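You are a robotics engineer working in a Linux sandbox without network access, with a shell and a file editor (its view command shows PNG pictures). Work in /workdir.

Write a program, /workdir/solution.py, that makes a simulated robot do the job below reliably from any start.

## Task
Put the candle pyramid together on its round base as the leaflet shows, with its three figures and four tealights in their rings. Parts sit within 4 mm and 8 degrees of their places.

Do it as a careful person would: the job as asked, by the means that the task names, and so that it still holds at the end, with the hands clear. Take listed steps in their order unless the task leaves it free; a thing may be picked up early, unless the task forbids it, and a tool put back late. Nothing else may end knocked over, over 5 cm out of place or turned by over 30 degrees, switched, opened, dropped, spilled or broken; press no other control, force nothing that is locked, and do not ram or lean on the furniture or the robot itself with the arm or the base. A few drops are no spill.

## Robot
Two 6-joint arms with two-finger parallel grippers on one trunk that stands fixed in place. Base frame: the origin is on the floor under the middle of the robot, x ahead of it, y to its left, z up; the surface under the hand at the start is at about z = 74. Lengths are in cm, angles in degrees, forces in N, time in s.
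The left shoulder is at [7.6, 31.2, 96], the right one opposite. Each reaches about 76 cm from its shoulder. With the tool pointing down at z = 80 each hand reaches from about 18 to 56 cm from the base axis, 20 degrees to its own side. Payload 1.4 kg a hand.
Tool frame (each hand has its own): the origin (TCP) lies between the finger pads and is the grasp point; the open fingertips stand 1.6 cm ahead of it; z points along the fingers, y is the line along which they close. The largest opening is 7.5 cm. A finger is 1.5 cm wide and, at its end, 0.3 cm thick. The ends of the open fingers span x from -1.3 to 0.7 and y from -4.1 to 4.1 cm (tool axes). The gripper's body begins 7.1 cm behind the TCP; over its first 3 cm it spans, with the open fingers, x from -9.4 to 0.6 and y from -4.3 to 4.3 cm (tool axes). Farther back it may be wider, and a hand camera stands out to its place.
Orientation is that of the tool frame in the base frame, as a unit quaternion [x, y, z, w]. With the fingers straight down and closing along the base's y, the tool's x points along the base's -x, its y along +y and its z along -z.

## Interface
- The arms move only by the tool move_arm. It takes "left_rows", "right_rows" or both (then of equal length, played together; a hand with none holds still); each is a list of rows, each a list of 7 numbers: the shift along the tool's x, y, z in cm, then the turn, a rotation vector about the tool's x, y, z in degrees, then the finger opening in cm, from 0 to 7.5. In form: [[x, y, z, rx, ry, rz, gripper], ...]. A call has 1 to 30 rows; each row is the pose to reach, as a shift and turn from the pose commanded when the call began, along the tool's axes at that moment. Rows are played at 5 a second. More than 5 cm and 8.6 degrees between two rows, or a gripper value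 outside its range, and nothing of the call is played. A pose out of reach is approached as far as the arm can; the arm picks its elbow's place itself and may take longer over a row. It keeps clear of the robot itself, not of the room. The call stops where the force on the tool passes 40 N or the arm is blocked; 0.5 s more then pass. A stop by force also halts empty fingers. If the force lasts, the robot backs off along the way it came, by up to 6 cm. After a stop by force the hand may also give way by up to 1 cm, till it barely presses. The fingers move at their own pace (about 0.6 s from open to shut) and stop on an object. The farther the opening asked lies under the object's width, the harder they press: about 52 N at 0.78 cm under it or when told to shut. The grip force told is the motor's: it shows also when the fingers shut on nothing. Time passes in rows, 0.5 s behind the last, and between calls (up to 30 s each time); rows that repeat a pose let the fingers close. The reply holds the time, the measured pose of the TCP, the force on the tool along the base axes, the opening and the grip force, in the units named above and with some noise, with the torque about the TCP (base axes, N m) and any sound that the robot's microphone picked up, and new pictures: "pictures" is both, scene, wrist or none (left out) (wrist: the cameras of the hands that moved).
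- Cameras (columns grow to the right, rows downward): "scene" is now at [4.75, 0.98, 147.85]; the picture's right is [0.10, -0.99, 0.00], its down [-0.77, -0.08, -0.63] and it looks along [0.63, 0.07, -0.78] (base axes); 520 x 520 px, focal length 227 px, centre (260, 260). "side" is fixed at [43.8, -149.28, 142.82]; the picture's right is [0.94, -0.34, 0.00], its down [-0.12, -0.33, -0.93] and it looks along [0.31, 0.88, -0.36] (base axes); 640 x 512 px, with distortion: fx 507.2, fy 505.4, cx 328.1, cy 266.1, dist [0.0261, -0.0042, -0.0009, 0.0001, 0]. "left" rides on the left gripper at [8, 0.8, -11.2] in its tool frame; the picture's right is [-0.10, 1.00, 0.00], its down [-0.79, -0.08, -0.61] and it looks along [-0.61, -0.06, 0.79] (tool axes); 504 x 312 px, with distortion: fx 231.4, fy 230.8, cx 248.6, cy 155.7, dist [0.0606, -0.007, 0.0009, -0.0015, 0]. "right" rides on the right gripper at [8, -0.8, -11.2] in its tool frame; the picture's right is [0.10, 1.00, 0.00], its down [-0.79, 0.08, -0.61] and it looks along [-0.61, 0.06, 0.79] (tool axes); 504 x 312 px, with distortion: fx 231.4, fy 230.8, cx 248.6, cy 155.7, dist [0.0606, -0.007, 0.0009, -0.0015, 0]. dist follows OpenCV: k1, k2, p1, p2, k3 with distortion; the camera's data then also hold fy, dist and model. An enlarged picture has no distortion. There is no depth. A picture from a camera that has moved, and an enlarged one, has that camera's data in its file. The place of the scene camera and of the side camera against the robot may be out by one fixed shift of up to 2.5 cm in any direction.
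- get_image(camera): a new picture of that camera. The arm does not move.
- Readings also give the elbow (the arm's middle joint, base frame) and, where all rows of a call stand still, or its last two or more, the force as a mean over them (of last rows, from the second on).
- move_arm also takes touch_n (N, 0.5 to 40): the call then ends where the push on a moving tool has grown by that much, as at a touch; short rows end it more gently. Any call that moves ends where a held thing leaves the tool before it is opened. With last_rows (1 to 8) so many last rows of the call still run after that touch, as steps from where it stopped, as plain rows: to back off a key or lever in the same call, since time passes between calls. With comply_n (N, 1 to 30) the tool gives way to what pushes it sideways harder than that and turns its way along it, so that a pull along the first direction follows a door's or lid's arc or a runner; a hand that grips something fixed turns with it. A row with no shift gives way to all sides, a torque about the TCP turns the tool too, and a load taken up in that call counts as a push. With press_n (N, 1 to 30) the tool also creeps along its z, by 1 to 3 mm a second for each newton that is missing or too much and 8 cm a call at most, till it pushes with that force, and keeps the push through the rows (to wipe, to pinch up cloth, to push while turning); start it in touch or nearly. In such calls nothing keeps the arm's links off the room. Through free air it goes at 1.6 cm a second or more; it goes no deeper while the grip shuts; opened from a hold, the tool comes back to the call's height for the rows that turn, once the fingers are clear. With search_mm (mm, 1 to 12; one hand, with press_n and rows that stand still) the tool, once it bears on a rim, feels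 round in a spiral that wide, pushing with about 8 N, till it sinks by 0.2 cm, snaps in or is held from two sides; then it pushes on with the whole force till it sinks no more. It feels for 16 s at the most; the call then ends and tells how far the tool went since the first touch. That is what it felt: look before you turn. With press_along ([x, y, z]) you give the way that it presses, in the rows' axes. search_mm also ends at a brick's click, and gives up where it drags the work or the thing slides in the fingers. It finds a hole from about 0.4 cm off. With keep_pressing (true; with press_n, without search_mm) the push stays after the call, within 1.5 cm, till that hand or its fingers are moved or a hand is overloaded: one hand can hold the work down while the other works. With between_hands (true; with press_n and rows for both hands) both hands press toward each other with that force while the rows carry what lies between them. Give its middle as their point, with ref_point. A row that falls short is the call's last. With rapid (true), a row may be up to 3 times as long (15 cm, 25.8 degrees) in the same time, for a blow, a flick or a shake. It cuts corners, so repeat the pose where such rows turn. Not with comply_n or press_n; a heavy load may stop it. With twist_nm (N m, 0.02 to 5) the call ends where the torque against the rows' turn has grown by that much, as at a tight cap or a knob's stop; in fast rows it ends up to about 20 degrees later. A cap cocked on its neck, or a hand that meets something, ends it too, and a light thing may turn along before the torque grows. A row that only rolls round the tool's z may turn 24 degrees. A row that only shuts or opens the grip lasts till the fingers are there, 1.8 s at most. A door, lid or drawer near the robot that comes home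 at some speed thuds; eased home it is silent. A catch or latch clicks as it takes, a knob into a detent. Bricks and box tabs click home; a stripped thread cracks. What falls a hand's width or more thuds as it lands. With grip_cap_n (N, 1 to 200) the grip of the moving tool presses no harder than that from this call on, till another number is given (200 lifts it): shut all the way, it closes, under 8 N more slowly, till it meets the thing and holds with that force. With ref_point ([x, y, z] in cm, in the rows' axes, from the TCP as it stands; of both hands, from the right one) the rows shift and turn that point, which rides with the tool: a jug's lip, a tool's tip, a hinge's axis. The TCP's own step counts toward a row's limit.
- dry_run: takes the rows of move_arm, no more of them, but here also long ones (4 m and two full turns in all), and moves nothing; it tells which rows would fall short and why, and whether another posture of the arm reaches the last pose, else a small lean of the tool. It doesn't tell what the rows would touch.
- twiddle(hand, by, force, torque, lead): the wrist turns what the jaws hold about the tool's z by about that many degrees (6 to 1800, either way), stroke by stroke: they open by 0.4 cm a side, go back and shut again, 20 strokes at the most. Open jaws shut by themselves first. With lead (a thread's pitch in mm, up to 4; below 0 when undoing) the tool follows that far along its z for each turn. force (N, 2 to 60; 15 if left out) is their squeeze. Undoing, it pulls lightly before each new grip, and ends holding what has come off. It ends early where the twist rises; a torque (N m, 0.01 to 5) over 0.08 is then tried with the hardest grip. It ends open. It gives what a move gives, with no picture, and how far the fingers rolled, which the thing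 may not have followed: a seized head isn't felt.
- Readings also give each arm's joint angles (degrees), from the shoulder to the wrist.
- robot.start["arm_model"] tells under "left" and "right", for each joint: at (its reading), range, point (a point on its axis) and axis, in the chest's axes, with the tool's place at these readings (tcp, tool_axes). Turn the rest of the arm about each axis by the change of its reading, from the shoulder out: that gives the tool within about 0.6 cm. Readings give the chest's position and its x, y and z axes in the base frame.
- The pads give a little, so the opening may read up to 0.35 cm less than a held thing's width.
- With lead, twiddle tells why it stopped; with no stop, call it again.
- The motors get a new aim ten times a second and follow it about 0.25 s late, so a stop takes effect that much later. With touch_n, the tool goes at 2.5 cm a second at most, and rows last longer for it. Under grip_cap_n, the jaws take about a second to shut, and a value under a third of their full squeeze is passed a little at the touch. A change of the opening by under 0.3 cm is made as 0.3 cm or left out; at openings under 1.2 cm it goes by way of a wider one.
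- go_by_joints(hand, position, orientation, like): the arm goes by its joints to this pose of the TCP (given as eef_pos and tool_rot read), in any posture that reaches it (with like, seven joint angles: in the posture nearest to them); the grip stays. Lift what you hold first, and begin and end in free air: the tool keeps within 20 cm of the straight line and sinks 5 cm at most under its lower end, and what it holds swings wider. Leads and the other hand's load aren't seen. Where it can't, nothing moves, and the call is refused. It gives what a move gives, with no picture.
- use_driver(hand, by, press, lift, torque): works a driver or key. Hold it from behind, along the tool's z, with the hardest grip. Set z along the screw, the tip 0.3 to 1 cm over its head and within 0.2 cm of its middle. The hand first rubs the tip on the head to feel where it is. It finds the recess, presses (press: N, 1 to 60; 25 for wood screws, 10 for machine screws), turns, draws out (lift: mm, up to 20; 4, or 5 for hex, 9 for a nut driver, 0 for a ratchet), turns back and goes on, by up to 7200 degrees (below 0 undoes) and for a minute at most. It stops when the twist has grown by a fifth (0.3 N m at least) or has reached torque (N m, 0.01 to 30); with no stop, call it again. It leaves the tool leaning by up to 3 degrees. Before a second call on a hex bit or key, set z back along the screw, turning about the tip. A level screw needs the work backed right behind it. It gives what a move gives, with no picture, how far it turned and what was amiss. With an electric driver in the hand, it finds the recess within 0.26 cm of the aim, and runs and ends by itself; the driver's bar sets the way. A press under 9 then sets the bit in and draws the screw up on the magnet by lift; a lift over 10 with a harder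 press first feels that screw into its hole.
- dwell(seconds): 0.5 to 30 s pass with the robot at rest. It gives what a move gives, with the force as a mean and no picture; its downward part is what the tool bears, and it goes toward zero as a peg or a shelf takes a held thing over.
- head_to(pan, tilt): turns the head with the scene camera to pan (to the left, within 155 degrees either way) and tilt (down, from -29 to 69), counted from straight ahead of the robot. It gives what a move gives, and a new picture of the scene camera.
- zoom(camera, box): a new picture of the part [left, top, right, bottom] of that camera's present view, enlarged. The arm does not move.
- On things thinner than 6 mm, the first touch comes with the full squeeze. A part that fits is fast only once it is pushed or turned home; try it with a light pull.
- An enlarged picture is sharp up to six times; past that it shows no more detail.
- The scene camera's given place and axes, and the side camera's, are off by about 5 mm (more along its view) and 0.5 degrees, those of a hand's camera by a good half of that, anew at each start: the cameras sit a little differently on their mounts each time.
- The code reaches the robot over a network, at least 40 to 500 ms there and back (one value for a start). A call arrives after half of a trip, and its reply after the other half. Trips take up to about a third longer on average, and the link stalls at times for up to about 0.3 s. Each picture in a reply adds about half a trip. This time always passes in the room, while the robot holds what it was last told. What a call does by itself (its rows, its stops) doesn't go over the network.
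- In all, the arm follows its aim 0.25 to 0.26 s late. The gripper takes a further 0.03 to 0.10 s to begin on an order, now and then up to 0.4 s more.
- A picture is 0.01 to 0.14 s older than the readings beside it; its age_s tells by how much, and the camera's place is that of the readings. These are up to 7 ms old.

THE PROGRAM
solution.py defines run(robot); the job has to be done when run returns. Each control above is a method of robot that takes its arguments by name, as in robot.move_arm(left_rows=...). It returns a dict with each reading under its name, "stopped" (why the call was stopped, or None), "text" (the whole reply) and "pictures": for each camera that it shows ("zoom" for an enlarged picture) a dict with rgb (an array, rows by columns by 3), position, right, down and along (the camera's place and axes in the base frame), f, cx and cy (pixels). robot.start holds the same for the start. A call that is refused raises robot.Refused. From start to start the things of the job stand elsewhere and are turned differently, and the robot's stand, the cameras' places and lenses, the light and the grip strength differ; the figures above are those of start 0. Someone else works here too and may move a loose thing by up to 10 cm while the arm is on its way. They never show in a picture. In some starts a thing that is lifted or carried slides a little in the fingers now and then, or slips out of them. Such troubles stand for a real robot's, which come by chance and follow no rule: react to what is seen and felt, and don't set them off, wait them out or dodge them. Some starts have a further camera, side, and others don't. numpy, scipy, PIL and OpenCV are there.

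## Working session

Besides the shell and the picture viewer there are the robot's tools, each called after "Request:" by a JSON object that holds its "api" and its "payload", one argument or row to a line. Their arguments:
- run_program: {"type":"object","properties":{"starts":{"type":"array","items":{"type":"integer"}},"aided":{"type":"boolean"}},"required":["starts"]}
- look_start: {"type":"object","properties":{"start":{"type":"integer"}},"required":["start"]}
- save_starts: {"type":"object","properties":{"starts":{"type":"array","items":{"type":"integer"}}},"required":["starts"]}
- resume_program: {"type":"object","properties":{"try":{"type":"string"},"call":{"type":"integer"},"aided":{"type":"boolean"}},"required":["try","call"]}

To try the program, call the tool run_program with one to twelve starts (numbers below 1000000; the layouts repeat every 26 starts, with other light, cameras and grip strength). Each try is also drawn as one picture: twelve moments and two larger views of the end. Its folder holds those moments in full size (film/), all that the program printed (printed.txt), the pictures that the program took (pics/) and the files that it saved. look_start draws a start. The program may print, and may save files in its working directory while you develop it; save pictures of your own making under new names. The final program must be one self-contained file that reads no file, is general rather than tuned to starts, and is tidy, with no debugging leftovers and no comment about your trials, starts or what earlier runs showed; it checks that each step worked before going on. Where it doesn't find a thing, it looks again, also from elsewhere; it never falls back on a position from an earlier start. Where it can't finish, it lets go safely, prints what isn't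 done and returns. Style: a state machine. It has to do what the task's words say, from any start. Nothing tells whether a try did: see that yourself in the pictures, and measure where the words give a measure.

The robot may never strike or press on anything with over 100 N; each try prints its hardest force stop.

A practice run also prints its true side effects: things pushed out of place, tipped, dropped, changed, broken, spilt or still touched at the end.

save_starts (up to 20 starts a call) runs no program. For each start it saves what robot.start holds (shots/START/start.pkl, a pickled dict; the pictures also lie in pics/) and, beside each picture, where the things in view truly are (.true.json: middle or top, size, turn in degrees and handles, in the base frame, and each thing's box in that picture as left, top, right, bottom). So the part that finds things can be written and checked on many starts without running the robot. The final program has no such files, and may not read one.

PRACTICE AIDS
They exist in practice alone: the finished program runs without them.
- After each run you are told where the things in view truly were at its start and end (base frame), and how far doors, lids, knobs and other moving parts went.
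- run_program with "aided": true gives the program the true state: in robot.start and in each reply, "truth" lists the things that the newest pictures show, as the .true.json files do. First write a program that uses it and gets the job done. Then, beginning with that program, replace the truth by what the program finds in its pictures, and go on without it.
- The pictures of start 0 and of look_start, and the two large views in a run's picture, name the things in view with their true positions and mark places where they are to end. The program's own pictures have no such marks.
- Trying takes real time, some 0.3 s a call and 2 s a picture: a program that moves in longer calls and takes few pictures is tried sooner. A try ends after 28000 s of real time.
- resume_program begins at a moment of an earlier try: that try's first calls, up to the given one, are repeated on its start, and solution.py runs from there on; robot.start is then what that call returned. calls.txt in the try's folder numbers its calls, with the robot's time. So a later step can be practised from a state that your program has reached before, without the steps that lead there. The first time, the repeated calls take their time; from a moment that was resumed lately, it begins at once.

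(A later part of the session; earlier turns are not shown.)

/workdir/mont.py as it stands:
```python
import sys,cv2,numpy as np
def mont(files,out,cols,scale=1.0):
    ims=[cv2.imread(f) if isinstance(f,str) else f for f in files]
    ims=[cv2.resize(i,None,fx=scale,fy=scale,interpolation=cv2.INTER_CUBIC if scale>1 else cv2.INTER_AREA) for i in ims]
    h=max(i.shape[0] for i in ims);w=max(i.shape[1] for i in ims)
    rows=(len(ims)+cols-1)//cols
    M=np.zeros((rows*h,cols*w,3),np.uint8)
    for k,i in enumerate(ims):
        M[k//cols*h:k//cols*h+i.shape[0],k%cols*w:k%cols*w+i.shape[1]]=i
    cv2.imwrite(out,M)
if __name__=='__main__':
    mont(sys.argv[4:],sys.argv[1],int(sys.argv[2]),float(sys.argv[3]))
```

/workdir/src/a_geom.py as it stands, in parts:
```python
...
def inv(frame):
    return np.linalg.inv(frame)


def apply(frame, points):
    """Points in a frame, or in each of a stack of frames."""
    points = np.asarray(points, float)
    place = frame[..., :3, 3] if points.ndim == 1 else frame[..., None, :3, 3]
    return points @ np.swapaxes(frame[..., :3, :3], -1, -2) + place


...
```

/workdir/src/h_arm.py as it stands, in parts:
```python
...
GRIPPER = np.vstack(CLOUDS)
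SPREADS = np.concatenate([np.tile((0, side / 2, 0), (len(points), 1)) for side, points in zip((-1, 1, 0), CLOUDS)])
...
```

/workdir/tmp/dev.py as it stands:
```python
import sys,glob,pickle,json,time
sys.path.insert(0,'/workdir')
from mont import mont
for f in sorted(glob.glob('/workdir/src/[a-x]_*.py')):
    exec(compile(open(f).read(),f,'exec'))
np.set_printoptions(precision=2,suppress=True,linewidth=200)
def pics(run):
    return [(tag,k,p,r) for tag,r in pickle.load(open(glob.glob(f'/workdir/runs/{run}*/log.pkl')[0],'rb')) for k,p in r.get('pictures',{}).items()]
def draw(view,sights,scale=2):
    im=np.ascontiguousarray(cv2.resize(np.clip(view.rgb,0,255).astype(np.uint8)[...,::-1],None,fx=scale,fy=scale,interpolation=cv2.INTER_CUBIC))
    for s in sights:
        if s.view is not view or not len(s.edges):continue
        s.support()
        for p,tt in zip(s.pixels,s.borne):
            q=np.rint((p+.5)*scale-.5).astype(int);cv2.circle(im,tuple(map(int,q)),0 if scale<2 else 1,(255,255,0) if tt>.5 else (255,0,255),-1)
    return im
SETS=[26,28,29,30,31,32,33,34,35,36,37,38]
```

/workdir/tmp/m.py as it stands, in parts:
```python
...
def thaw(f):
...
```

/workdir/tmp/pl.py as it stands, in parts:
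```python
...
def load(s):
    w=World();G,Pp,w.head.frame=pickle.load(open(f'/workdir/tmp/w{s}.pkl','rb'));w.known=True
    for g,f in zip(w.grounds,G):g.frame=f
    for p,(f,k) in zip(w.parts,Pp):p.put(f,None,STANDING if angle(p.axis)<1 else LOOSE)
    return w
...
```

Request:
{"api": "run_program", "payload": {
  "starts": [26,28,29,32],
  "aided": true
}}

```text
start 26: the program ran to its end; ended at 539 s after 293 calls; force stops 0; side effects: cp figure is still touched; picture: runs/012_start26/film.png
truly, at the start (base frame, cm): round pyramid base middle [51.5, 7.0, 75.5], turned -90.0 degrees; pyramid spindle middle [60.0, 24.0, 81.7], turned -90.0 degrees; turned pyramid pillar middle [54.0, 24.0, 79.9], turned -90.0 degrees; turned pyramid pillar middle [48.0, 24.0, 79.9], turned -90.0 degrees; red cross beam middle [66.3, 32.0, 76.2], turned -90.0 degrees; white pyramid turntable middle [55.7, 36.5, 76.7], turned -90.0 degrees; turned snowman figure middle [43.3, 34.5, 77.6], turned -90.0 degrees; turned fir figure middle [35.5, 39.4, 76.6], turned -69.0 degrees; turned fir figure middle [43.3, 29.0, 77.6], turned -90.0 degrees; wooden fan wheel middle [61.5, -25.6, 77.6], turned -56.0 degrees; red pyramid tealight middle [43.0, -10.8, 75.8], turned -90.0 degrees; red pyramid tealight middle [44.0, -20.0, 75.8], turned -2.0 degrees; red pyramid tealight middle [46.3, -32.2, 74.8], turned -40.0 degrees; red pyramid tealight middle [53.7, -10.5, 75.8], turned -90.0 degrees; fan wheel board middle [54.5, -18.0, 75.2], turned -90.0 degrees; pillar board middle [54.5, 32.0, 75.2], turned -90.0 degrees
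truly, at the end (base frame, cm): round pyramid base middle [51.5, 7.0, 75.5], turned -90.0 degrees; pyramid spindle middle [51.5, 7.0, 82.5], turned -111.0 degrees; turned pyramid pillar middle [54.0, 24.0, 79.9], turned -90.0 degrees; turned pyramid pillar middle [48.0, 24.0, 79.9], turned -90.0 degrees; red cross beam middle [66.3, 32.0, 76.2], turned -90.0 degrees; white pyramid turntable middle [51.6, 6.9, 79.3], turned -114.0 degrees; turned snowman figure middle [20.3, 51.3, 99.5], turned -117.0 degrees; turned fir figure middle [48.4, 8.4, 80.9], turned -160.0 degrees; turned fir figure middle [54.4, 9.0, 80.9], turned 180.0 degrees; wooden fan wheel middle [61.5, -25.6, 77.6], turned -56.0 degrees; red pyramid tealight middle [57.4, 12.8, 76.6], turned -61.0 degrees; red pyramid tealight middle [45.7, 12.7, 76.6], turned 29.0 degrees; red pyramid tealight middle [45.7, 1.2, 76.6], turned -10.0 degrees; red pyramid tealight middle [57.3, 1.2, 76.6], turned -83.0 degrees
GS 
trouble: there is no free way for the right arm
[280] 599s cpu 67 RECOVER 
[280] 599s cpu 67 SURVEY 
    base [51.79  5.62 74.  ] spin* turn* pill(54,23,t0) pill(48,23,t0) cros(67,31,t0) fan (62,-27,t0) teal* teal* teal* teal* snow(19,50,t50) fir* fir*
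[285] 617s cpu 68 CARRY gap 1.87 force 31
[286] 629s cpu 69 TAKE_BEARINGS 
trouble: there is no free way for the right arm
[286] 630s cpu 70 RECOVER 
[286] 630s cpu 70 SURVEY 
    base [51.8   5.62 74.  ] spin* turn* pill(54,23,t0) pill(48,23,t0) cros(67,31,t0) fan (62,-27,t0) teal* teal* teal* teal* snow(19,50,t50) fir* fir*
[291] 646s cpu 71 CARRY gap 1.87 force 30
[292] 660s cpu 72 TAKE_BEARINGS 
trouble: there is no free way for the right arm
[292] 660s cpu 72 GIVE_UP 
not done: a snowman is not in its place
not done: a pillar is not in its place
not done: a pillar is not in its place
not done: a cross beam is not in its place
not done: a fan wheel is not in its place
............................................................................................................................................................................................................................................................................................................................................................................................................................................................................................................................................................................................................................................................................................................................................................................................................................................................................................................................................................................................................................................................................................................................................................................................................................................................................................................................................................................................................................................................................................................................................................
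END calls 293 pictures 110 time 673 cpu 73 troubles 4 open 5

start 28: the program ran to its end; ended at 676 s after 428 calls; force stops 0; side effects: cp light is still touched; picture: runs/012_start28/film.png
truly, at the start (base frame, cm): round pyramid base middle [51.5, 12.0, 75.5], turned -90.0 degrees; pyramid spindle middle [60.0, 29.0, 81.7], turned -90.0 degrees; turned pyramid pillar middle [54.0, 29.0, 79.9], turned -90.0 degrees; turned pyramid pillar middle [48.0, 29.0, 79.9], turned -90.0 degrees; red cross beam middle [66.3, 37.0, 76.2], turned -90.0 degrees; white pyramid turntable middle [55.7, 41.5, 76.7], turned -90.0 degrees; turned snowman figure middle [50.4, 33.1, 77.6], turned -1.0 degrees; turned fir figure middle [47.0, 49.3, 76.6], turned 2.0 degrees; turned fir figure middle [47.6, 43.1, 77.6], turned 98.0 degrees; wooden fan wheel middle [59.7, -14.5, 77.6], turned -90.0 degrees; red pyramid tealight middle [43.0, -5.8, 75.8], turned -90.0 degrees; red pyramid tealight middle [43.0, -13.0, 75.8], turned -90.0 degrees; red pyramid tealight middle [38.7, -20.5, 75.4], turned 32.0 degrees; red pyramid tealight middle [50.0, -5.8, 75.8], turned -90.0 degrees; pillar board middle [54.5, 37.0, 75.2], turned -90.0 degrees; fan wheel board middle [54.5, -13.0, 75.2], turned -90.0 degrees
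truly, at the end (base frame, cm): round pyramid base middle [51.5, 12.0, 75.5], turned -90.0 degrees; pyramid spindle middle [60.0, 29.0, 81.7], turned -90.0 degrees; turned pyramid pillar middle [54.0, 29.0, 79.9], turned -90.0 degrees; turned pyramid pillar middle [48.0, 29.0, 79.9], turned -90.0 degrees; red cross beam middle [66.3, 37.0, 76.2], turned -90.0 degrees; white pyramid turntable middle [55.7, 41.5, 76.7], turned -90.0 degrees; turned snowman figure middle [50.4, 33.1, 77.6], turned -1.0 degrees; turned fir figure middle [47.0, 49.3, 76.6], turned 2.0 degrees; turned fir figure middle [47.6, 43.1, 77.6], turned 98.0 degrees; wooden fan wheel middle [59.7, -14.5, 77.6], turned -90.0 degrees; red pyramid tealight middle [57.4, 6.2, 76.6], turned -76.0 degrees; red pyramid tealight middle [45.7, 6.2, 76.6], turned -78.0 degrees; red pyramid tealight middle [38.7, -20.5, 75.4], turned 32.0 degrees; red pyramid tealight middle [57.5, 17.7, 77.1], turned -69.0 degrees; pillar board middle [54.5, 37.0, 75.2], turned -90.0 degrees; fan wheel board middle [54.5, -13.0, 75.2], turned -90.0 degrees
ol.frame, goal, stride) + [goal], sinking=True)
    ~~~~~~~~~~~^^^^^^^^^^^^^^^^^^^^^^^^^^^^^^^^^^^^^^^^^^^^^^^^^^^^^^^^^^^^^^^^^^^
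  File "solution.py", line 1259, in follow
    self.play(arm, [moved(arm.reading_for(tool), -lag) for tool in tools])
    ~~~~~~~~~^^^^^^^^^^^^^^^^^^^^^^^^^^^^^^^^^^^^^^^^^^^^^^^^^^^^^^^^^^^^^
  File "solution.py", line 1245, in play
    reply = self.robot.move_arm(**{arm.side + "_rows": rows}, **options)
  File "solution.py", line 1612, in call
    reply = getattr(self.r, name)(**kw)
           ~~~~~~~~~~~~^^
    nap()
    ~~~^^
       ~~~~~~~~~~~~~^^^^^^^^^^^^^^^^^^^^
  File "solution.py", line 1740, in _late
    raise RuntimeError('watchdog')
RuntimeError: watchdog

............................................................................................................................................................................................................................................................................................................................................................................................................................................................................................................................................................................................................................................................................................................................................................................................................................................................................................................................................................................................................................................................................................................................................................................................................................................................................................................................................................................................................................................................................................................................................................
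END calls 428 pictures 164 time 1000 cpu 61 troubles 1 open 11

start 29: the program ran to its end; ended at 729 s after 396 calls; force stops 0; side effects: none; picture: runs/012_start29/film.png
truly, at the start (base frame, cm): round pyramid base middle [51.5, -3.0, 75.5], turned -90.0 degrees; pyramid spindle middle [60.0, 14.0, 81.7], turned -90.0 degrees; turned pyramid pillar middle [54.0, 14.0, 79.9], turned -90.0 degrees; turned pyramid pillar middle [48.0, 14.0, 79.9], turned -90.0 degrees; red cross beam middle [66.3, 22.0, 76.2], turned -90.0 degrees; white pyramid turntable middle [55.7, 26.5, 76.7], turned -90.0 degrees; turned snowman figure middle [45.7, 20.6, 77.6], turned 21.0 degrees; turned fir figure middle [44.1, 33.7, 76.6], turned -110.0 degrees; turned fir figure middle [52.9, 18.5, 77.6], turned 39.0 degrees; wooden fan wheel middle [62.3, -28.8, 77.6], turned 93.0 degrees; red pyramid tealight middle [43.0, -20.8, 75.8], turned -90.0 degrees; red pyramid tealight middle [47.2, -30.1, 75.8], turned 1.0 degrees; red pyramid tealight middle [43.3, -41.2, 74.8], turned -180.0 degrees; red pyramid tealight middle [50.0, -20.8, 75.8], turned -90.0 degrees; pillar board middle [54.5, 22.0, 75.2], turned -90.0 degrees; fan wheel board middle [54.5, -28.0, 75.2], turned -90.0 degrees
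truly, at the end (base frame, cm): round pyramid base middle [51.5, -3.0, 75.5], turned -90.0 degrees; pyramid spindle middle [51.5, -3.0, 82.5], turned -114.0 degrees; turned pyramid pillar middle [54.0, 14.0, 79.9], turned -90.0 degrees; turned pyramid pillar middle [51.5, -10.6, 80.7], turned -83.0 degrees; red cross beam middle [66.3, 22.0, 76.2], turned -90.0 degrees; white pyramid turntable middle [51.5, -3.0, 79.3], turned -114.0 degrees; turned snowman figure middle [51.9, -6.5, 80.9], turned 41.0 degrees; turned fir figure middle [48.3, -1.6, 80.9], turned -52.0 degrees; turned fir figure middle [54.3, -0.9, 80.9], turned 69.0 degrees; wooden fan wheel middle [62.3, -28.8, 77.6], turned 93.0 degrees; red pyramid tealight middle [57.4, -8.8, 76.6], turned -83.0 degrees; red pyramid tealight middle [57.4, 2.8, 76.6], turned 31.0 degrees; red pyramid tealight middle [45.7, -8.8, 76.6], turned -82.0 degrees; red pyramid tealight middle [45.8, 2.8, 76.6], turned -60.0 degrees; pillar board middle [54.5, 22.0, 75.2], turned -90.0 degrees; candle pyramid leaflet middle [83.9, -3.1, 87.3], turned -91.0 degrees
m, way_over(self.world, arm, goal, self.obstacles(arm)))
    ~~~~~~~~~~~^^^^^^^^^^^^^^^^^^^^^^^^^^^^^^^^^^^^^^^^^^^^^^^^^^^^^^^^^^^
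  File "solution.py", line 1259, in follow
    self.play(arm, [moved(arm.reading_for(tool), -lag) for tool in tools])
    ~~~~~~~~~^^^^^^^^^^^^^^^^^^^^^^^^^^^^^^^^^^^^^^^^^^^^^^^^^^^^^^^^^^^^^
  File "solution.py", line 1245, in play
    reply = self.robot.move_arm(**{arm.side + "_rows": rows}, **options)
  File "solution.py", line 1612, in call
    reply = getattr(self.r, name)(**kw)
           ~~~~~~~~~~~~^^
    nap()
    ~~~^^
       ~~~~~~~~~~~~~^^^^^^^^^^^^^^^^^^^^
  File "solution.py", line 1740, in _late
    raise RuntimeError('watchdog')
RuntimeError: watchdog

............................................................................................................................................................................................................................................................................................................................................................................................................................................................................................................................................................................................................................................................................................................................................................................................................................................................................................................................................................................................................................................................................................................................................................................................................................................................................................................................................................................................................................................................................................................................................................
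END calls 396 pictures 140 time 1000 cpu 83 troubles 0 open 3

start 32: the program ran to its end; ended at 713 s after 394 calls; force stops 0; side effects: cp light is still touched; picture: runs/012_start32/film.png
truly, at the start (base frame, cm): round pyramid base middle [53.1, 3.2, 75.5], turned -91.0 degrees; pyramid spindle middle [59.8, 19.1, 81.7], turned -92.0 degrees; turned pyramid pillar middle [53.8, 19.3, 79.9], turned -92.0 degrees; turned pyramid pillar middle [47.8, 19.5, 79.9], turned -92.0 degrees; red cross beam middle [66.4, 26.9, 76.2], turned -92.0 degrees; white pyramid turntable middle [55.9, 31.8, 76.7], turned -92.0 degrees; turned snowman figure middle [43.5, 30.2, 77.6], turned -92.0 degrees; turned fir figure middle [39.0, 31.4, 76.6], turned 10.0 degrees; turned fir figure middle [47.3, 25.2, 77.6], turned -37.0 degrees; wooden fan wheel middle [59.7, -24.5, 77.6], turned -90.0 degrees; red pyramid tealight middle [43.0, -15.8, 75.8], turned -90.0 degrees; red pyramid tealight middle [43.0, -23.0, 75.8], turned -90.0 degrees; red pyramid tealight middle [44.3, -35.3, 75.3], turned -151.0 degrees; red pyramid tealight middle [50.0, -15.8, 75.8], turned -90.0 degrees; fan wheel board middle [54.5, -23.0, 75.2], turned -90.0 degrees; pillar board middle [54.6, 27.3, 75.2], turned -92.0 degrees
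truly, at the end (base frame, cm): round pyramid base middle [53.1, 3.3, 75.5], turned -91.0 degrees; pyramid spindle middle [59.8, 19.1, 81.7], turned -92.0 degrees; turned pyramid pillar middle [53.8, 19.3, 79.9], turned -92.0 degrees; turned pyramid pillar middle [47.8, 19.5, 79.9], turned -92.0 degrees; red cross beam middle [66.4, 26.9, 76.2], turned -92.0 degrees; white pyramid turntable middle [55.9, 31.8, 76.7], turned -92.0 degrees; turned snowman figure middle [43.5, 30.2, 77.6], turned -92.0 degrees; turned fir figure middle [39.0, 31.4, 76.6], turned 10.0 degrees; turned fir figure middle [47.3, 25.2, 77.6], turned -37.0 degrees; wooden fan wheel middle [59.7, -24.5, 77.6], turned -90.0 degrees; red pyramid tealight middle [59.1, 8.9, 76.6], turned -62.0 degrees; red pyramid tealight middle [58.9, -2.7, 76.6], turned -69.0 degrees; red pyramid tealight middle [47.2, -2.5, 77.4], turned -32.0 degrees; red pyramid tealight middle [47.4, 9.2, 76.6], turned -62.0 degrees; fan wheel board middle [54.5, -23.0, 75.2], turned -90.0 degrees; pillar board middle [54.6, 27.3, 75.2], turned -92.0 degrees
, in _settle_d
    _settle(self, arm, goal, points, play, *a, **k)
    ~~~~~~~^^^^^^^^^^^^^^^^^^^^^^^^^^^^^^^^^^^^^^^^
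  File "solution.py", line 1280, in settle
    self.play(arm, [moved(aim, share * back) for share in (1, 1, 1, 0.5, 0, 0)])
    ~~~~~~~~~^^^^^^^^^^^^^^^^^^^^^^^^^^^^^^^^^^^^^^^^^^^^^^^^^^^^^^^^^^^^^^^^^^^
  File "solution.py", line 1245, in play
    reply = self.robot.move_arm(**{arm.side + "_rows": rows}, **options)
  File "solution.py", line 1612, in call
    reply = getattr(self.r, name)(**kw)
           ~~~~~~~~~~~~^^
    nap()
    ~~~^^
       ~~~~~~~~~~~~~^^^^^^^^^^^^^^^^^^^^
  File "solution.py", line 1740, in _late
    raise RuntimeError('watchdog')
RuntimeError: watchdog

............................................................................................................................................................................................................................................................................................................................................................................................................................................................................................................................................................................................................................................................................................................................................................................................................................................................................................................................................................................................................................................................................................................................................................................................................................................................................................................................................................................................................................................................................................................................................................
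END calls 394 pictures 170 time 1000 cpu 69 troubles 2 open 10
```

```bash
cd /workdir; grep -v "^\.\.\.\." runs/012_start29/printed.txt | cut -c1-150 | grep -v "CHOOSE\|RELEASE\|VERIFY\|GRASP\|LINE_UP\|LOWER\|TAKE_B" | sed -n '/APPROACH spindle/,$p' | sed 's/lag.*//' | head -130
```

```text
[148] 332s cpu 39 APPROACH spindle at [60.32 16.14 75.11] tilt 0 left hold -15/35 
    [151] look L 0.29/0.3 ba 79 br 83 SPIN 0.89(0.01) cr 96 te 96
    [154] settle x2 miss [ 0.03 -0.03  0.18] 
    [155] look L 0.14/0.3 ba 83 br 76 br 82 SPIN 0.90(0.03) pi 82 cr 97 te 93
    [156] settle x1 miss [-0.04 -0.03  0.16] 
[158] 351s cpu 41 CARRY gap 0.68 force 45
    [162] look L 0.30/0.3 R 0.30/0.9 BASE 0.76(0.05) br 69 br 83 SPIN 0.85(0.04) te 85 te 96 te 75
        part-seat [-0.14  0.56  2.33] tilt [-0.4 -0.5  0.6] | seen-true [ 0.01  0.11 -0.02] true tilt 1
    [168] settle x5 miss [-0.06 -0.   -0.15] 
    [170] look L 0.23/0.5 R 0.16/0.2 BASE 0.80(0.05) br 80 SPIN 0.72(0.19) te 76
        part-seat [-0.26 -0.05  1.37] tilt [ 1.6  1.1 -0.6] | seen-true [ 0.06 -0.04  0.01] true tilt 2
    [175] settle x5 miss [ 0.05 -0.04  0.23] 
    [177] look L 0.06/0.2 R 0.05/0.1 BASE 0.76(0.04) br 81 SPIN 0.79(0.02) te 77
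        part-seat [0.07 0.01 1.76] tilt [-0.1 -0.2  0.1] | seen-true [ 0.05 -0.07  0.01] true tilt 1
    [178] wiggle at height 0.95
       -> 0.10
    [182] look L 0.07/0.0 R 0.02/0.0 BASE 0.81(0.03) br 86 SPIN 0.72(0.04) te 77
        part-seat [ 0.05 -0.    0.05] tilt [-0.3 -0.  -0.1] | seen-true [-0.06 -0.06 -0.  ] true tilt 1
    [186] look L 0.11/0.2 R 0.01/0.0 BASE 0.79(0.05) br 84 SPIN 0.77(0.05) te 96 te 77
        part-seat [0.05 0.   0.04] tilt [-0.1 -0.1 -0.2] | seen-true [0.04 0.01 0.09] true tilt 0
[186] 404s cpu 44 APPROACH turntable at [56.13 28.5  75.  ] tilt 0 left hold -7/45 
    [189] look L 0.10/0.5 ba 82 br 89 TURN 0.90(0.14) pi 91 cr 90 fi 84
    [192] settle x2 miss [-0.02 -0.01 -0.07] 
    [193] look L 0.06/0.2 ba 76 br 84 TURN 0.91(0.03) pi 91 cr 79 fi 75
    [197] settle x4 miss [-0.12  0.09 -0.01] 
[199] 425s cpu 45 CARRY gap 1.72 force 30
    [203] look L 0.22/0.4 R 0.28/0.2 ba 59 br 75 br 84 SPIN 0.81(0.04) TURN 0.74(0.05) te 82 te 50 te 56
        part-seat [-0.25  0.57 13.41] tilt [ 0.9  0.4 -0.2] | seen-true [0.03 0.1  0.11] true tilt 1
    [206] settle x2 miss [-0.01 -0.01 -0.13] 
    [208] look L 0.16/0.1 R 0.09/0.1 ba 68 br 83 SPIN 0.88(0.01) TURN 0.75(0.03) te 95
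        part-seat [-0.06 -0.13 11.88] tilt [ 0.1  0.3 -0.1] | seen-true [0.   0.11 0.09] true tilt 0
    [210] settle x2 miss [-0.01 -0.01 -0.05] 
    [212] look L 0.04/0.0 R 0.02/0.1 ba 69 br 86 SPIN 0.89(0.02) TURN 0.76(0.03) te 95
        part-seat [-0.   -0.01 11.96] tilt [ 0.1  0.  -0.1] | seen-true [0.06 0.01 0.07] true tilt 0
    [221] look L 0.10/0.1 R 0.01/0.0 ba 75 br 79 SPIN 0.88(0.03) TURN 0.88(0.02) te 88 te 88
        part-seat [-0.02  0.04  0.06] tilt [-0.5 -0.4  0.1] | seen-true [-0.02  0.03  0.08] true tilt 1
    [225] look L 0.03/0.3 R 0.05/0.1 br 81 SPIN 0.85(0.03) te 91
        part-seat [-0.01  0.06  0.05] tilt [-0.1  0.3  0.1] | seen-true [-0.02  0.03  0.08] true tilt 0
[225] 482s cpu 51 APPROACH fir at [53.36 20.53 75.  ] tilt 0 left hold -82/56 
    [228] look L 0.32/0.3 ba 60 br 92 br 50 pi 88 pi 75 cr 70 sn 78 FIR 0.81(0.09)
    [231] settle x2 miss [-0.03 -0.11  0.05] 
    [232] look L 0.07/0.2 ba 61 br 80 br 18 pi 87 pi 76 cr 68 sn 78 FIR 0.64(0.14)
    [235] settle x3 miss [-0.03 -0.08 -0.01] 
[237] 513s cpu 53 CARRY gap 1.94 force 32
    [241] look L 0.10/0.4 R 0.13/0.4 ba 65 br 79 br 85 sp 85 TURN 0.90(0.04) te 85 te 51 te 88 FIR 0.53(0.06)
        part-seat [0.08 0.29 7.58] tilt [ 0.3  0.3 -0. ] | seen-true [ 0.25 -0.2   0.15] true tilt 0
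    [248] settle x6 miss [ 0.05 -0.01  0.06] 
    [250] look L 0.13/0.1 R 0.15/0.2 br 69 br 32 sp 84 TURN 0.90(0.01) te 82 FIR 0.63(0.04)
        part-seat [-0.01 -0.08  0.91] tilt [-0.1 -1.   0.2] | seen-true [ 0.09 -0.14  0.15] true tilt 1
    [254] settle x4 miss [-0.02  0.05  0.05] 
    [256] look L 0.02/0.2 R 0.03/0.1 br 73 br 47 sp 90 TURN 0.91(0.01) te 83 FIR 0.60(0.07)
        part-seat [ 0.02 -0.03  0.91] tilt [-0.1  0.2 -0.1] | seen-true [ 0.18 -0.19  0.05] true tilt 0
    [259] look L 0.09/0.1 R 0.03/0.0 br 74 sp 87 TURN 0.88(0.01) te 75 FIR 0.49(0.16)
        part-seat [ 0.13 -0.06  0.09] tilt [ 0.4 -1.9 -0.1] | seen-true [ 0.07 -0.11  0.06] true tilt 1
    [263] look L 0.05/0.1 R 0.01/0.0 br 75 br 82 sp 89 TURN 0.91(0.01) te 95 FIR 0.49(0.17)
        part-seat [0.05 0.06 0.06] tilt [-0.   0.1 -0.4] | seen-true [-0.02 -0.01  0.09] true tilt 0
[263] 587s cpu 57 APPROACH fir at [44.53 35.73 74.  ] tilt 0 left hold -83/39 
    [266] look L 0.15/0.2 ba 43 br 85 br 55 sn 73 FIR 0.76(0.18)
    [268] settle x1 miss [ 0.11 -0.02 -0.02] 
    [269] look L 0.05/0.2 ba 43 br 80 br 38 sn 70 FIR 0.79(0.22)
    [271] settle x2 miss [-0.01  0.09  0.05] 
[273] 613s cpu 59 CARRY gap 1.94 force 31
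    [277] look L 0.24/0.2 R 0.15/0.1 ba 75 br 81 br 81 sp 81 TURN 0.86(0.03) te 84 te 96 te 90 te 72 fi 54 FIR 0.51(0.12)
        part-seat [-0.01  0.26  2.69] tilt [ 0.5  1.4 -0.1] | seen-true [0.08 0.01 0.11] true tilt 1
    [279] settle x1 miss [0.01 0.02 0.08] 
    [281] look L 0.17/0.3 R 0.09/0.2 ba 61 br 72 br 77 sp 85 TURN 0.91(0.02) te 81 te 76 fi 63 FIR 0.67(0.08)
        part-seat [-0.13 -0.13  0.95] tilt [-0.6 -1.9 -0.1] | seen-true [-0.09  0.06  0.06] true tilt 1
    [282] settle x1 miss [-0.02  0.    0.1 ] 
    [284] look L 0.03/0.1 R 0.02/0.0 ba 53 br 74 br 83 sp 91 TURN 0.92(0.01) te 73 te 87 fi 64 FIR 0.67(0.01)
        part-seat [0.02 0.04 0.97] tilt [0.2 0.1 0. ] | seen-true [-0.05 -0.01  0.08] true tilt 1
    [287] look L 0.01/0.0 R 0.02/0.1 ba 56 br 74 br 77 sp 91 TURN 0.92(0.01) te 41 te 86 fi 60 FIR 0.45(0.06)
        part-seat [ 0.04 -0.01  0.07] tilt [1.7 4.2 0.4] | seen-true [0.07 0.01 0.08] true tilt 1
    [291] look L 0.06/0.1 R 0.02/0.1 ba 57 br 69 sp 91 TURN 0.92(0.03) te 93 fi 67 FIR 0.61(0.10)
        part-seat [ 0.04 -0.02  0.06] tilt [0.1 0.1 0.5] | seen-true [0.01 0.03 0.08] true tilt 0
[291] 664s cpu 64 APPROACH snowman at [46.13 22.62 75.  ] tilt 0 right hold 38/45 
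    [294] look R 0.38/0.6 br 94 pi 86 pi 92 SNOW 0.72(0.08)
    [296] settle x1 miss [ 0.04 -0.01  0.09] 
    [297] look R 0.12/0.1 br 85 pi 92 pi 93 SNOW 0.73(0.22)
    [300] settle x3 miss [-0.03  0.04 -0.12] 
[302] 694s cpu 65 CARRY gap 1.87 force 31
    [306] look L 0.13/0.3 R 0.31/0.4 ba 62 br 85 br 80 sp 84 TURN 0.86(0.03) te 78 te 79 te 90 SNOW 0.69(0.16) fi 70 fi 59
        part-seat [-0.51  0.08 12.71] tilt [-0.8  1.1 -0.2] | seen-true [0.11 0.03 0.14] true tilt 0
    [310] settle x3 miss [-0.02 -0.02 -0.14] 
    [312] look L 0.05/0.1 R 0.07/0.3 ba 71 br 72 br 80 sp 86 TURN 0.89(0.01) te 94 te 45 te 92 SNOW 0.61(0.10) fi 65 fi 64
        part-seat [ 0.05 -0.08  0.8 ] tilt [ 1.3 -0.6 -0.5] | seen-true [0.01 0.1  0.13] true tilt 1
    [317] settle x5 miss [ 0.02 -0.01 -0.07] 
    [319] look L 0.01/0.1 R 0.06/0.1 ba 78 br 66 br 82 sp 86 TURN 0.90(0.00) te 95 te 40 te 95 SNOW 0.71(0.01) fi 67 fi 65
        part-seat [ 0.06 -0.08  0.8 ] tilt [-0.   0.2 -0.2] | seen-true [-0.03  0.05  0.12] true tilt 0
    [321] settle x2 miss [-0.03  0.01 -0.05] 
    [323] look L 0.01/0.1 R 0.04/0.0 ba 71 br 66 br 84 sp 86 TURN 0.90(0.00) te 94 te 46 te 90 SNOW 0.68(0.01) fi 63 fi 65
        part-seat [ 0.   -0.03  0.8 ] tilt [ 1.9 -1.2 -0.2] | seen-true [-0.05  0.01  0.13] true tilt 0
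    [328] settle x5 miss [-0.04 -0.04 -0.  ] 
    [330] look L 0.03/0.1 R 0.04/0.1 ba 74 br 70 br 74 sp 86 TURN 0.90(0.01) te 94 te 93 SNOW 0.68(0.00) fi 63 fi 65
        part-seat [-0.09  0.01  0.85] tilt [ 0.3 -0.   0.2] | seen-true [ 0.02 -0.08  0.08] true tilt 2
    [333] look L 0.03/0.1 R 0.02/0.1 ba 69 br 49 br 85 sp 87 TURN 0.88(0.03) te 93 te 92 SNOW 0.57(0.35) fi 44 fi 71
        part-seat [0.14 0.32 0.12] tilt [-2.6 -2.4 -2.5] | seen-true [0.18 0.18 0.07] true tilt 2
[333] 787s cpu 71 BACK_OFF 
    [336] look L 0.05/0.1 R 0.17/0.2 ba 70 br 79 br 77 sp 84 TURN 0.90(0.05) te 91 te 81 te 91 SNOW 0.70(0.38) fi 59 fi 64
        part-seat [-0.38 -0.3   0.71] tilt [-0.8  4.4  5.1] | seen-true [0.05 0.09 0.02] true tilt 4
    [344] settle x8 miss [ 0.04 -0.05  0.03] 
    [346] look L 0.01/0.0 R 0.07/0.1 ba 71 br 69 br 74 sp 80 TURN 0.91(0.01) te 95 te 94 SNOW 0.76(0.04) fi 67 fi 63
        part-seat [ 0.09 -0.13  0.97] tilt [ 2.8 -0.7 -0.4] | seen-true [-0.01  0.    0.09] true tilt 1
    [349] settle x3 miss [-0.03 -0.02 -0.03] 
    [351] look L 0.02/0.0 R 0.05/0.1 ba 72 br 65 br 75 sp 82 TURN 0.91(0.00) te 95 te 93 SNOW 0.72(0.02) fi 63 fi 62
        part-seat [ 0.02 -0.06  0.86] tilt [ 0.5 -0.5  0.1] | seen-true [-0.07 -0.03  0.07] true tilt 2
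    [354] look L 0.01/0.0 R 0.04/0.1 ba 69 br 63 br 76 sp 82 TURN 0.91(0.01) te 93 te 61 te 91 SNOW 0.59(0.01) fi 52 fi 65
        part-seat [0.09 0.06 0.08] tilt [-0.6 -0.5 -1.4] | seen-true [-0.03  0.03  0.08] true tilt 2
    [358] look L 0.03/0.1 R 0.16/0.0 ba 64 br 79 sp 88 TURN 0.95(0.01) te 90 te 91 SNOW 0.74(0.09) fi 80 fi 65
        part-seat [0.06 0.01 0.02] tilt [ 0.  -0.  -1.3] | seen-true [-0.02  0.05  0.03] true tilt 0
[358] 867s cpu 76 APPROACH pillar at [48.21 16.24 75.1 ] tilt 0 right hold 45/35 
    [361] look R 0.16/0.3 br 93 pi 89 PILL 0.93(0.00)
    [365] settle x3 miss [0.04 0.06 0.29] 
    [366] look R 0.08/0.1 ba 95 br 90 pi 91 PILL 0.89(0.01) te 94
    [368] settle x2 miss [0.03 0.01 0.05] 
[370] 910s cpu 77 CARRY gap 1.58 force 31
    [374] look L 0.10/0.3 R 0.25/0.2 BASE 0.69(0.12) br 79 br 79 sp 86 tu 84 PILL 0.87(0.02) te 88 te 92 te 84 te 92 sn 71 fi 55 fi 66
        part-seat [-0.18  0.04  9.93] tilt [-0.9  0.8 -0.1] | seen-true [0.07 0.02 0.09] true tilt 1
    [377] settle x2 miss [0.02 0.07 0.16] 
    [379] look L 0.06/0.1 R 0.12/0.3 BASE 0.76(0.05) br 79 tu 92 PILL 0.94(0.05) te 96 te 91 sn 64
        part-seat [ 0.11 -0.08  1.69] tilt [ 0.3 -0.2 -0.1] | seen-true [0.01 0.   0.05] true tilt 0
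    [384] settle x5 miss [0.02 0.01 0.01] 
    [386] look L 0.02/0.1 R 0.02/0.1 BASE 0.76(0.02) br 77 tu 90 PILL 0.94(0.00) te 95 te 92 sn 63
        part-seat [ 0.04 -0.03  1.52] tilt [ 0.  -0.2  0.1] | seen-true [ 0.04  0.08 -0.03] true tilt 0
    [390] look L 0.02/0.0 R 0.04/0.1 BASE 0.75(0.02) br 76 tu 85 PILL 0.95(0.00) te 95 te 93 sn 63
        part-seat [0.   0.05 0.01] tilt [ 0.1 -0.2  0. ] | seen-true [-0.    0.05  0.06] true tilt 0
    [394] look L 0.01/0.0 R 0.11/0.2 BASE 0.78(0.02) br 75 tu 91 PILL 0.95(0.02) te 94 te 93 sn 65
        part-seat [-0.    0.04  0.01] tilt [-0.   0.1  0. ] | seen-true [0.03 0.04 0.06] true tilt 0
[394] 989s cpu 82 APPROACH pillar at [54.3  16.22 75.1 ] tilt 0 left hold -22/25 
Traceback (most recent call last):
  File "solution.py", line 1749, in run
```

```bash
cd /workdir && for s in 28 32; do echo == $s; grep -v "^\.\.\.\." runs/012_start$s/printed.txt | grep "APPROACH\|trouble\|wiggle\|->\|part-seat\|BACK_OFF\|CARRY" | cut -c1-120 | head -48; done
```

```text
== 28
[16] 60s cpu 18 APPROACH tealight at [40.96 -6.08 75.  ] tilt 0 left hold -45/30 
[27] 82s cpu 20 CARRY gap 3.70 force 15
        part-seat [-0.14 -0.02  3.14] tilt [-0.1  1.1  0. ] | seen-true [ 0.09 -0.01  0.04] true tilt 0
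        part-seat [-0.13 -0.    0.91] tilt [-0.2 -0.8 -0.2] | seen-true [-0.02  0.02  0.01] true tilt 1
        part-seat [-0.02 -0.01  1.14] tilt [-0.4 -0.1 -0. ] | seen-true [-0.01  0.01  0.03] true tilt 0
        part-seat [ 0.09 -0.04  0.24] tilt [-0.4  0.  -0.1] | seen-true [0.01 0.08 0.04] true tilt 0
[44] 117s cpu 23 BACK_OFF 
        part-seat [-0.38  0.2   0.85] tilt [ 0.3  1.2 -0.6] | seen-true [0.07 0.03 0.04] true tilt 1
        part-seat [-0.07 -0.1   1.12] tilt [-0.   0.2  0. ] | seen-true [0.07 0.03 0.02] true tilt 0
        part-seat [-0.03 -0.04  1.06] tilt [0.1 0.1 0.2] | seen-true [-0.    0.09  0.06] true tilt 0
    [58] wiggle at height 0.44
       -> 0.20
[59] 147s cpu 24 BACK_OFF 
        part-seat [-0.28  0.14  0.78] tilt [-0.1  0.7 -0.5] | seen-true [0.06 0.08 0.08] true tilt 1
        part-seat [ 0.01 -0.01  1.09] tilt [-0.2  0.   0.4] | seen-true [0.04 0.02 0.09] true tilt 0
        part-seat [ 0.08 -0.02  0.25] tilt [-0.4 -0.1  0.3] | seen-true [0.01 0.02 0.05] true tilt 0
[70] 164s cpu 25 BACK_OFF 
        part-seat [-0.29  0.15  0.85] tilt [ 0.3  0.6 -0.2] | seen-true [0.05 0.08 0.05] true tilt 1
        part-seat [-0.1  -0.03  1.1 ] tilt [ 0.1 -0.   0.1] | seen-true [0.03 0.1  0.  ] true tilt 0
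        part-seat [-0.1  -0.08  1.02] tilt [-0.1  0.1 -0.3] | seen-true [0.04 0.05 0.02] true tilt 0
        part-seat [-0.01  0.07  0.95] tilt [-0.   0.3  0.1] | seen-true [0.03 0.11 0.05] true tilt 0
    [88] wiggle at height 0.54
       -> 0.52
[89] 204s cpu 27 BACK_OFF 
        part-seat [-0.24  0.16  0.79] tilt [-0.   0.6 -0. ] | seen-true [0.01 0.1  0.09] true tilt 1
        part-seat [-0.03  0.09  1.12] tilt [0.  0.1 0.4] | seen-true [-0.    0.03  0.02] true tilt 0
        part-seat [-0.11 -0.09  1.06] tilt [ 0.   0.4 -0. ] | seen-true [0.03 0.05 0.06] true tilt 0
        part-seat [0.01 0.02 1.05] tilt [0.1 0.1 0. ] | seen-true [0.04 0.06 0.05] true tilt 0
    [116] wiggle at height 0.47
       -> 0.20
[117] 261s cpu 28 BACK_OFF 
        part-seat [-0.22  0.12  0.81] tilt [ 0.1  0.8 -0.2] | seen-true [0.03 0.06 0.01] true tilt 1
        part-seat [ 0.03 -0.01  0.97] tilt [-0.  -0.2  0.3] | seen-true [0.06 0.02 0.07] true tilt 0
    [125] wiggle at height 0.55
       -> 0.46
[126] 279s cpu 29 BACK_OFF 
        part-seat [-0.2   0.12  0.86] tilt [ 0.1  0.7 -0.5] | seen-true [0.05 0.06 0.06] true tilt 1
        part-seat [0.1  0.07 1.07] tilt [-0.1 -0.1  0.1] | seen-true [0.04 0.11 0.07] true tilt 0
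        part-seat [0.05 0.01 1.1 ] tilt [ 0.2 -0.2  0.2] | seen-true [-0.02  0.04 -0.  ] true tilt 1
    [145] wiggle at height 0.45
       -> 0.40
[146] 315s cpu 30 BACK_OFF 
        part-seat [-0.37  0.19  0.84] tilt [ 0.1  0.6 -0. ] | seen-true [-0.02  0.03  0.04] true tilt 1
        part-seat [0.03 0.06 1.2 ] tilt [ 0.1  0.1 -0.1] | seen-true [-0.03  0.09 -0.  ] true tilt 0
        part-seat [0.07 0.06 0.23] tilt [0.  0.1 0.1] | seen-true [0.01 0.1  0.03] true tilt 0
        part-seat [0.06 0.06 0.1 ] tilt [-0.3  0.   0.1] | seen-true [-0.01  0.1   0.09] true tilt 0
[162] 338s cpu 33 APPROACH tealight at [ 40.97 -13.29  75.  ] tilt 0 right hold 30/20 
[172] 354s cpu 35 CARRY gap 3.67 force 14
== 32
[16] 62s cpu 18 APPROACH tealight at [ 43.77 -17.48  75.  ] tilt 0 left hold -53/38 
[26] 81s cpu 19 CARRY gap 3.67 force 16
        part-seat [-0.86  0.24  2.66] tilt [-0.2  1.2  0.7] | seen-true [ 0.1  -0.11  0.05] true tilt 1
        part-seat [0.   0.01 1.07] tilt [-0.2 -0.7  0.3] | seen-true [ 0.05 -0.05  0.07] true tilt 1
        part-seat [0.06 0.01 0.15] tilt [ 0.4  0.3 -0.2] | seen-true [ 0.03 -0.06  0.05] true tilt 0
        part-seat [0.07 0.   0.09] tilt [ 0.   0.4 -0.1] | seen-true [ 0.03 -0.06  0.09] true tilt 0
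[42] 117s cpu 22 APPROACH tealight at [ 43.71 -24.71  75.  ] tilt 0 right hold 15/30 
[53] 141s cpu 24 CARRY gap 3.67 force 15
        part-seat [-0.19 -0.59  2.12] tilt [-1.1  0.8 -0.7] | seen-true [-0.04 -0.03  0.12] true tilt 0
        part-seat [ 0.03 -0.04  1.05] tilt [ 0.4 -0.5 -0.1] | seen-true [-0.04 -0.11  0.05] true tilt 1
        part-seat [ 0.07 -0.01  0.2 ] tilt [-0.1  0.4 -0.5] | seen-true [-0.08 -0.07  0.1 ] true tilt 1
        part-seat [ 0.06 -0.    0.1 ] tilt [-0.1  0.6 -0.4] | seen-true [-0.1  -0.07  0.1 ] true tilt 0
[69] 177s cpu 28 APPROACH tealight at [ 50.71 -17.49  75.  ] tilt 0 right hold 23/30 
[80] 201s cpu 29 CARRY gap 3.70 force 16
        part-seat [-0.24 -0.24  2.71] tilt [ 1.5  0.5 -1.7] | seen-true [0.04 0.11 0.01] true tilt 1
        part-seat [ 0.02 -0.24  0.89] tilt [-2.5 -0.1  1.4] | seen-true [0.1  0.07 0.09] true tilt 2
        part-seat [-0.01  0.02  1.1 ] tilt [-0.  -0.   0.1] | seen-true [ 0.07 -0.01 -0.  ] true tilt 0
    [95] wiggle at height 0.47
       -> 0.39
[96] 249s cpu 32 BACK_OFF 
        part-seat [-0.27 -0.24  0.8 ] tilt [-0.5  0.5 -0.1] | seen-true [ 0.02  0.04 -0.  ] true tilt 0
        part-seat [-0.03  0.    1.  ] tilt [-0.  -0.1  0.2] | seen-true [ 0.04  0.07 -0.  ] true tilt 0
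    [104] wiggle at height 0.48
       -> 0.42
[105] 269s cpu 33 BACK_OFF 
        part-seat [-0.26 -0.23  0.79] tilt [-0.5  0.5 -0.4] | seen-true [0.02 0.05 0.08] true tilt 0
        part-seat [ 0.08 -0.07  1.03] tilt [ 0.1 -0.2 -0.2] | seen-true [ 0.05 -0.    0.03] true tilt 1
        part-seat [-0.01 -0.02  0.96] tilt [ 0.2 -0.  -0. ] | seen-true [0.07 0.05 0.06] true tilt 1
        part-seat [-0.04  0.01  0.09] tilt [-0.1  0.4 -0.2] | seen-true [ 0.04 -0.02  0.09] true tilt 0
        part-seat [-0.03  0.04  0.1 ] tilt [0.1 0.1 0. ] | seen-true [0.05 0.01 0.1 ] true tilt 0
[126] 302s cpu 36 APPROACH tealight at [ 44.79 -36.64  74.63] tilt 19 right hold -82/1 
[135] 323s cpu 37 CARRY gap 3.70 force 15
        part-seat [-0.33 -0.17  3.1 ] tilt [-0.9  0.4 -0.4] | seen-true [-0.08  0.1  -0.01] true tilt 2
        part-seat [0.05 0.01 0.98] tilt [ 1.8 -1.3 -0.2] | seen-true [-0.04  0.06  0.08] true tilt 3
        part-seat [0.03 0.07 0.98] tilt [ 0. -0.  0.] | seen-true [-0.03  0.03  0.08] true tilt 0
    [152] wiggle at height 0.22
       -> 0.23
[153] 365s cpu 40 BACK_OFF 
        part-seat [-0.34 -0.18  0.96] tilt [-0.5  0.8 -0.1] | seen-true [-0.1  -0.    0.06] true tilt 1
        part-seat [ 0.09 -0.1   0.96] tilt [ 0.1 -0.1 -0.2] | seen-true [-0.07  0.07  0.06] true tilt 1
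        part-seat [-0.01  0.    1.1 ] tilt [-0.  -0.1  0.1] | seen-true [-0.08  0.07  0.1 ] true tilt 0
    [168] wiggle at height 0.23
       -> 0.24
[169] 395s cpu 41 BACK_OFF 
        part-seat [-0.37 -0.18  0.88] tilt [-0.8  0.9  0. ] | seen-true [-0.02  0.    0.08] true tilt 1
        part-seat [-0.03  0.05  1.02] tilt [0.2 0.1 0.1] | seen-true [-0.09  0.02  0.02] true tilt 1
    [177] wiggle at height 0.50
       -> 0.21
```

```bash
cd /workdir && export OMP_NUM_THREADS=1 && cat > tmp/ft.py <<'E'
__name__='x'
exec(open('/workdir/tmp/m.py').read())
for run in sys.argv[1:]:
    last=None
    for f in sorted(glob.glob(f'/workdir/runs/{run}/m*.pkl')):
        rig,V=thaw(f)
        for a in rig.arms:
            if a.load and len(V)==2 and V[0].focal[0]>300:
                P=apply(inv(a.load.local),GRIPPER+a.gap*SPREADS);tips=[P[(SPREADS[:,1]*s>0)][:,2].min() for s in(-1,1)]
                key=(a.load,);t=(a.load.kind.name[:4],a.side[0],*np.round(tips,1))
                if t!=last:print(f[-8:-4],a.load.kind.name[:4],a.side[0],np.round(tips,2),end='; ')
                last=t
    print()
E
timeout 100 python tmp/ft.py 012_start28 012_start32 012_start29 012_start26; for s in 26 29; do grep "wiggle\|->\|APPROACH" runs/012_start$s/printed.txt | cut -c1-60 | tr -s ' ' | tr '\n' ';'; echo; done; grep trouble runs/012*/printed.txt; python mont.py tmp/a.png 1 1 runs/012_start29/m0256.jpg runs/012_start29/m0287.jpg runs/012_start29/m0330.jpg
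```

```text
0037 teal l [0.45 0.46]; 0041 teal l [0.43 0.43]; 0186 teal r [0.48 0.45]; 0191 teal r [0.38 0.37]; 0254 teal r [0.56 0.58]; 0278 teal l [0.44 0.46]; 0283 teal l [0.41 0.44]; 0418 teal l [0.47 0.48]; 0427 teal l [0.44 0.47]; 
0035 teal l [0.52 0.54]; 0062 teal r [0.49 0.49]; 0089 teal r [0.75 0.62]; 0094 teal r [0.68 0.68]; 0145 teal r [0.5 0.5]; 0151 teal r [0.42 0.41]; 0241 teal r [0.5  0.49]; 0248 teal r [0.41 0.41]; 0283 teal r [0.44 0.45]; 0289 teal r [0.44 0.44]; 0351 teal r [0.51 0.51]; 0358 teal r [0.42 0.41]; 
0037 teal r [0.57 0.59]; 0044 teal r [0.51 0.53]; 0069 teal r [0.57 0.54]; 0096 teal r [0.55 0.54]; 0137 teal r [0.54 0.58]; 0141 teal r [0.44 0.46]; 0144 teal r [0.43 0.45]; 0170 spin l [6.7 6.7]; 0177 spin l [6.61 6.6 ]; 0208 turn l [1.19 1.18]; 0250 fir l [0.6  0.58]; 0312 snow r [0.65 0.65]; 0319 snow r [0.56 0.56]; 0323 snow r [0.56 0.55]; 0336 snow r [0.58 0.57]; 0351 snow r [0.57 0.54]; 0379 pill r [3.71 3.71]; 
0035 teal l [0.64 0.67]; 0038 teal l [0.63 0.64]; 0064 teal r [0.59 0.61]; 0143 spin l [6.85 6.85]; 0149 spin l [6.81 6.82]; 0178 turn l [1.4 1.4]; 0213 fir l [0.62 0.64]; 0248 fir l [0.76 0.74]; 0254 fir l [0.7  0.69]; 
[16] 58s cpu 19 APPROACH tealight at [ 43.32 -12.33 75. ] ;[42] 108s cpu 24 APPROACH tealight at [ 53.96 -12.05 75. ];[71] 163s cpu 29 APPROACH tealight at [ 44.27 -21.57 75. ];[96] 211s cpu 33 APPROACH tealight at [ 46.48 -33.76 74. ];[123] 267s cpu 38 APPROACH spindle at [60.38 22.75 75.1 ] ti;[157] 329s cpu 43 APPROACH turntable at [56.13 35.05 75. ] ;[191] 394s cpu 50 APPROACH fir at [43.72 27.6 75. ] tilt 0;[228] 465s cpu 55 APPROACH fir at [35.93 38.04 74. ] tilt 0;[261] 536s cpu 62 APPROACH snowman at [43.75 33.12 75. ] ti;
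[16] 63s cpu 19 APPROACH tealight at [ 47.55 -28.23 75. ] ;[51] 131s cpu 25 APPROACH tealight at [ 43.45 -18.9 75. ];[76] 183s cpu 29 APPROACH tealight at [ 50.38 -18.92 75. ]; [108] wiggle at height 0.58; -> 0.13;[115] 271s cpu 34 APPROACH tealight at [ 43.64 -39.34 74. ;[148] 332s cpu 39 APPROACH spindle at [60.32 16.14 75.11] ti; [178] wiggle at height 0.95; -> 0.10;[186] 404s cpu 44 APPROACH turntable at [56.13 28.5 75. ] ;[225] 482s cpu 51 APPROACH fir at [53.36 20.53 75. ] tilt 0;[263] 587s cpu 57 APPROACH fir at [44.53 35.73 74. ] tilt 0;[291] 664s cpu 64 APPROACH snowman at [46.13 22.62 75. ] ti;[358] 867s cpu 76 APPROACH pillar at [48.21 16.24 75.1 ] til;[394] 989s cpu 82 APPROACH pillar at [54.3 16.22 75.1 ] til;
runs/012_start26/printed.txt:trouble: there is no free way for the right arm
runs/012_start26/printed.txt:trouble: there is no free way for the right arm
runs/012_start26/printed.txt:trouble: there is no free way for the right arm
runs/012_start26/printed.txt:trouble: there is no free way for the right arm
runs/012_start26/printed.txt:END calls 293 pictures 110 time 673 cpu 73 troubles 4 open 5
runs/012_start28/printed.txt:trouble: the tealight does not go in
runs/012_start28/printed.txt:END calls 428 pictures 164 time 1000 cpu 61 troubles 1 open 11
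runs/012_start29/printed.txt:END calls 396 pictures 140 time 1000 cpu 83 troubles 0 open 3
runs/012_start32/printed.txt:trouble: the tealight does not go in
runs/012_start32/printed.txt:trouble: the tealight does not go in
runs/012_start32/printed.txt:END calls 394 pictures 170 time 1000 cpu 69 troubles 2 open 10
```

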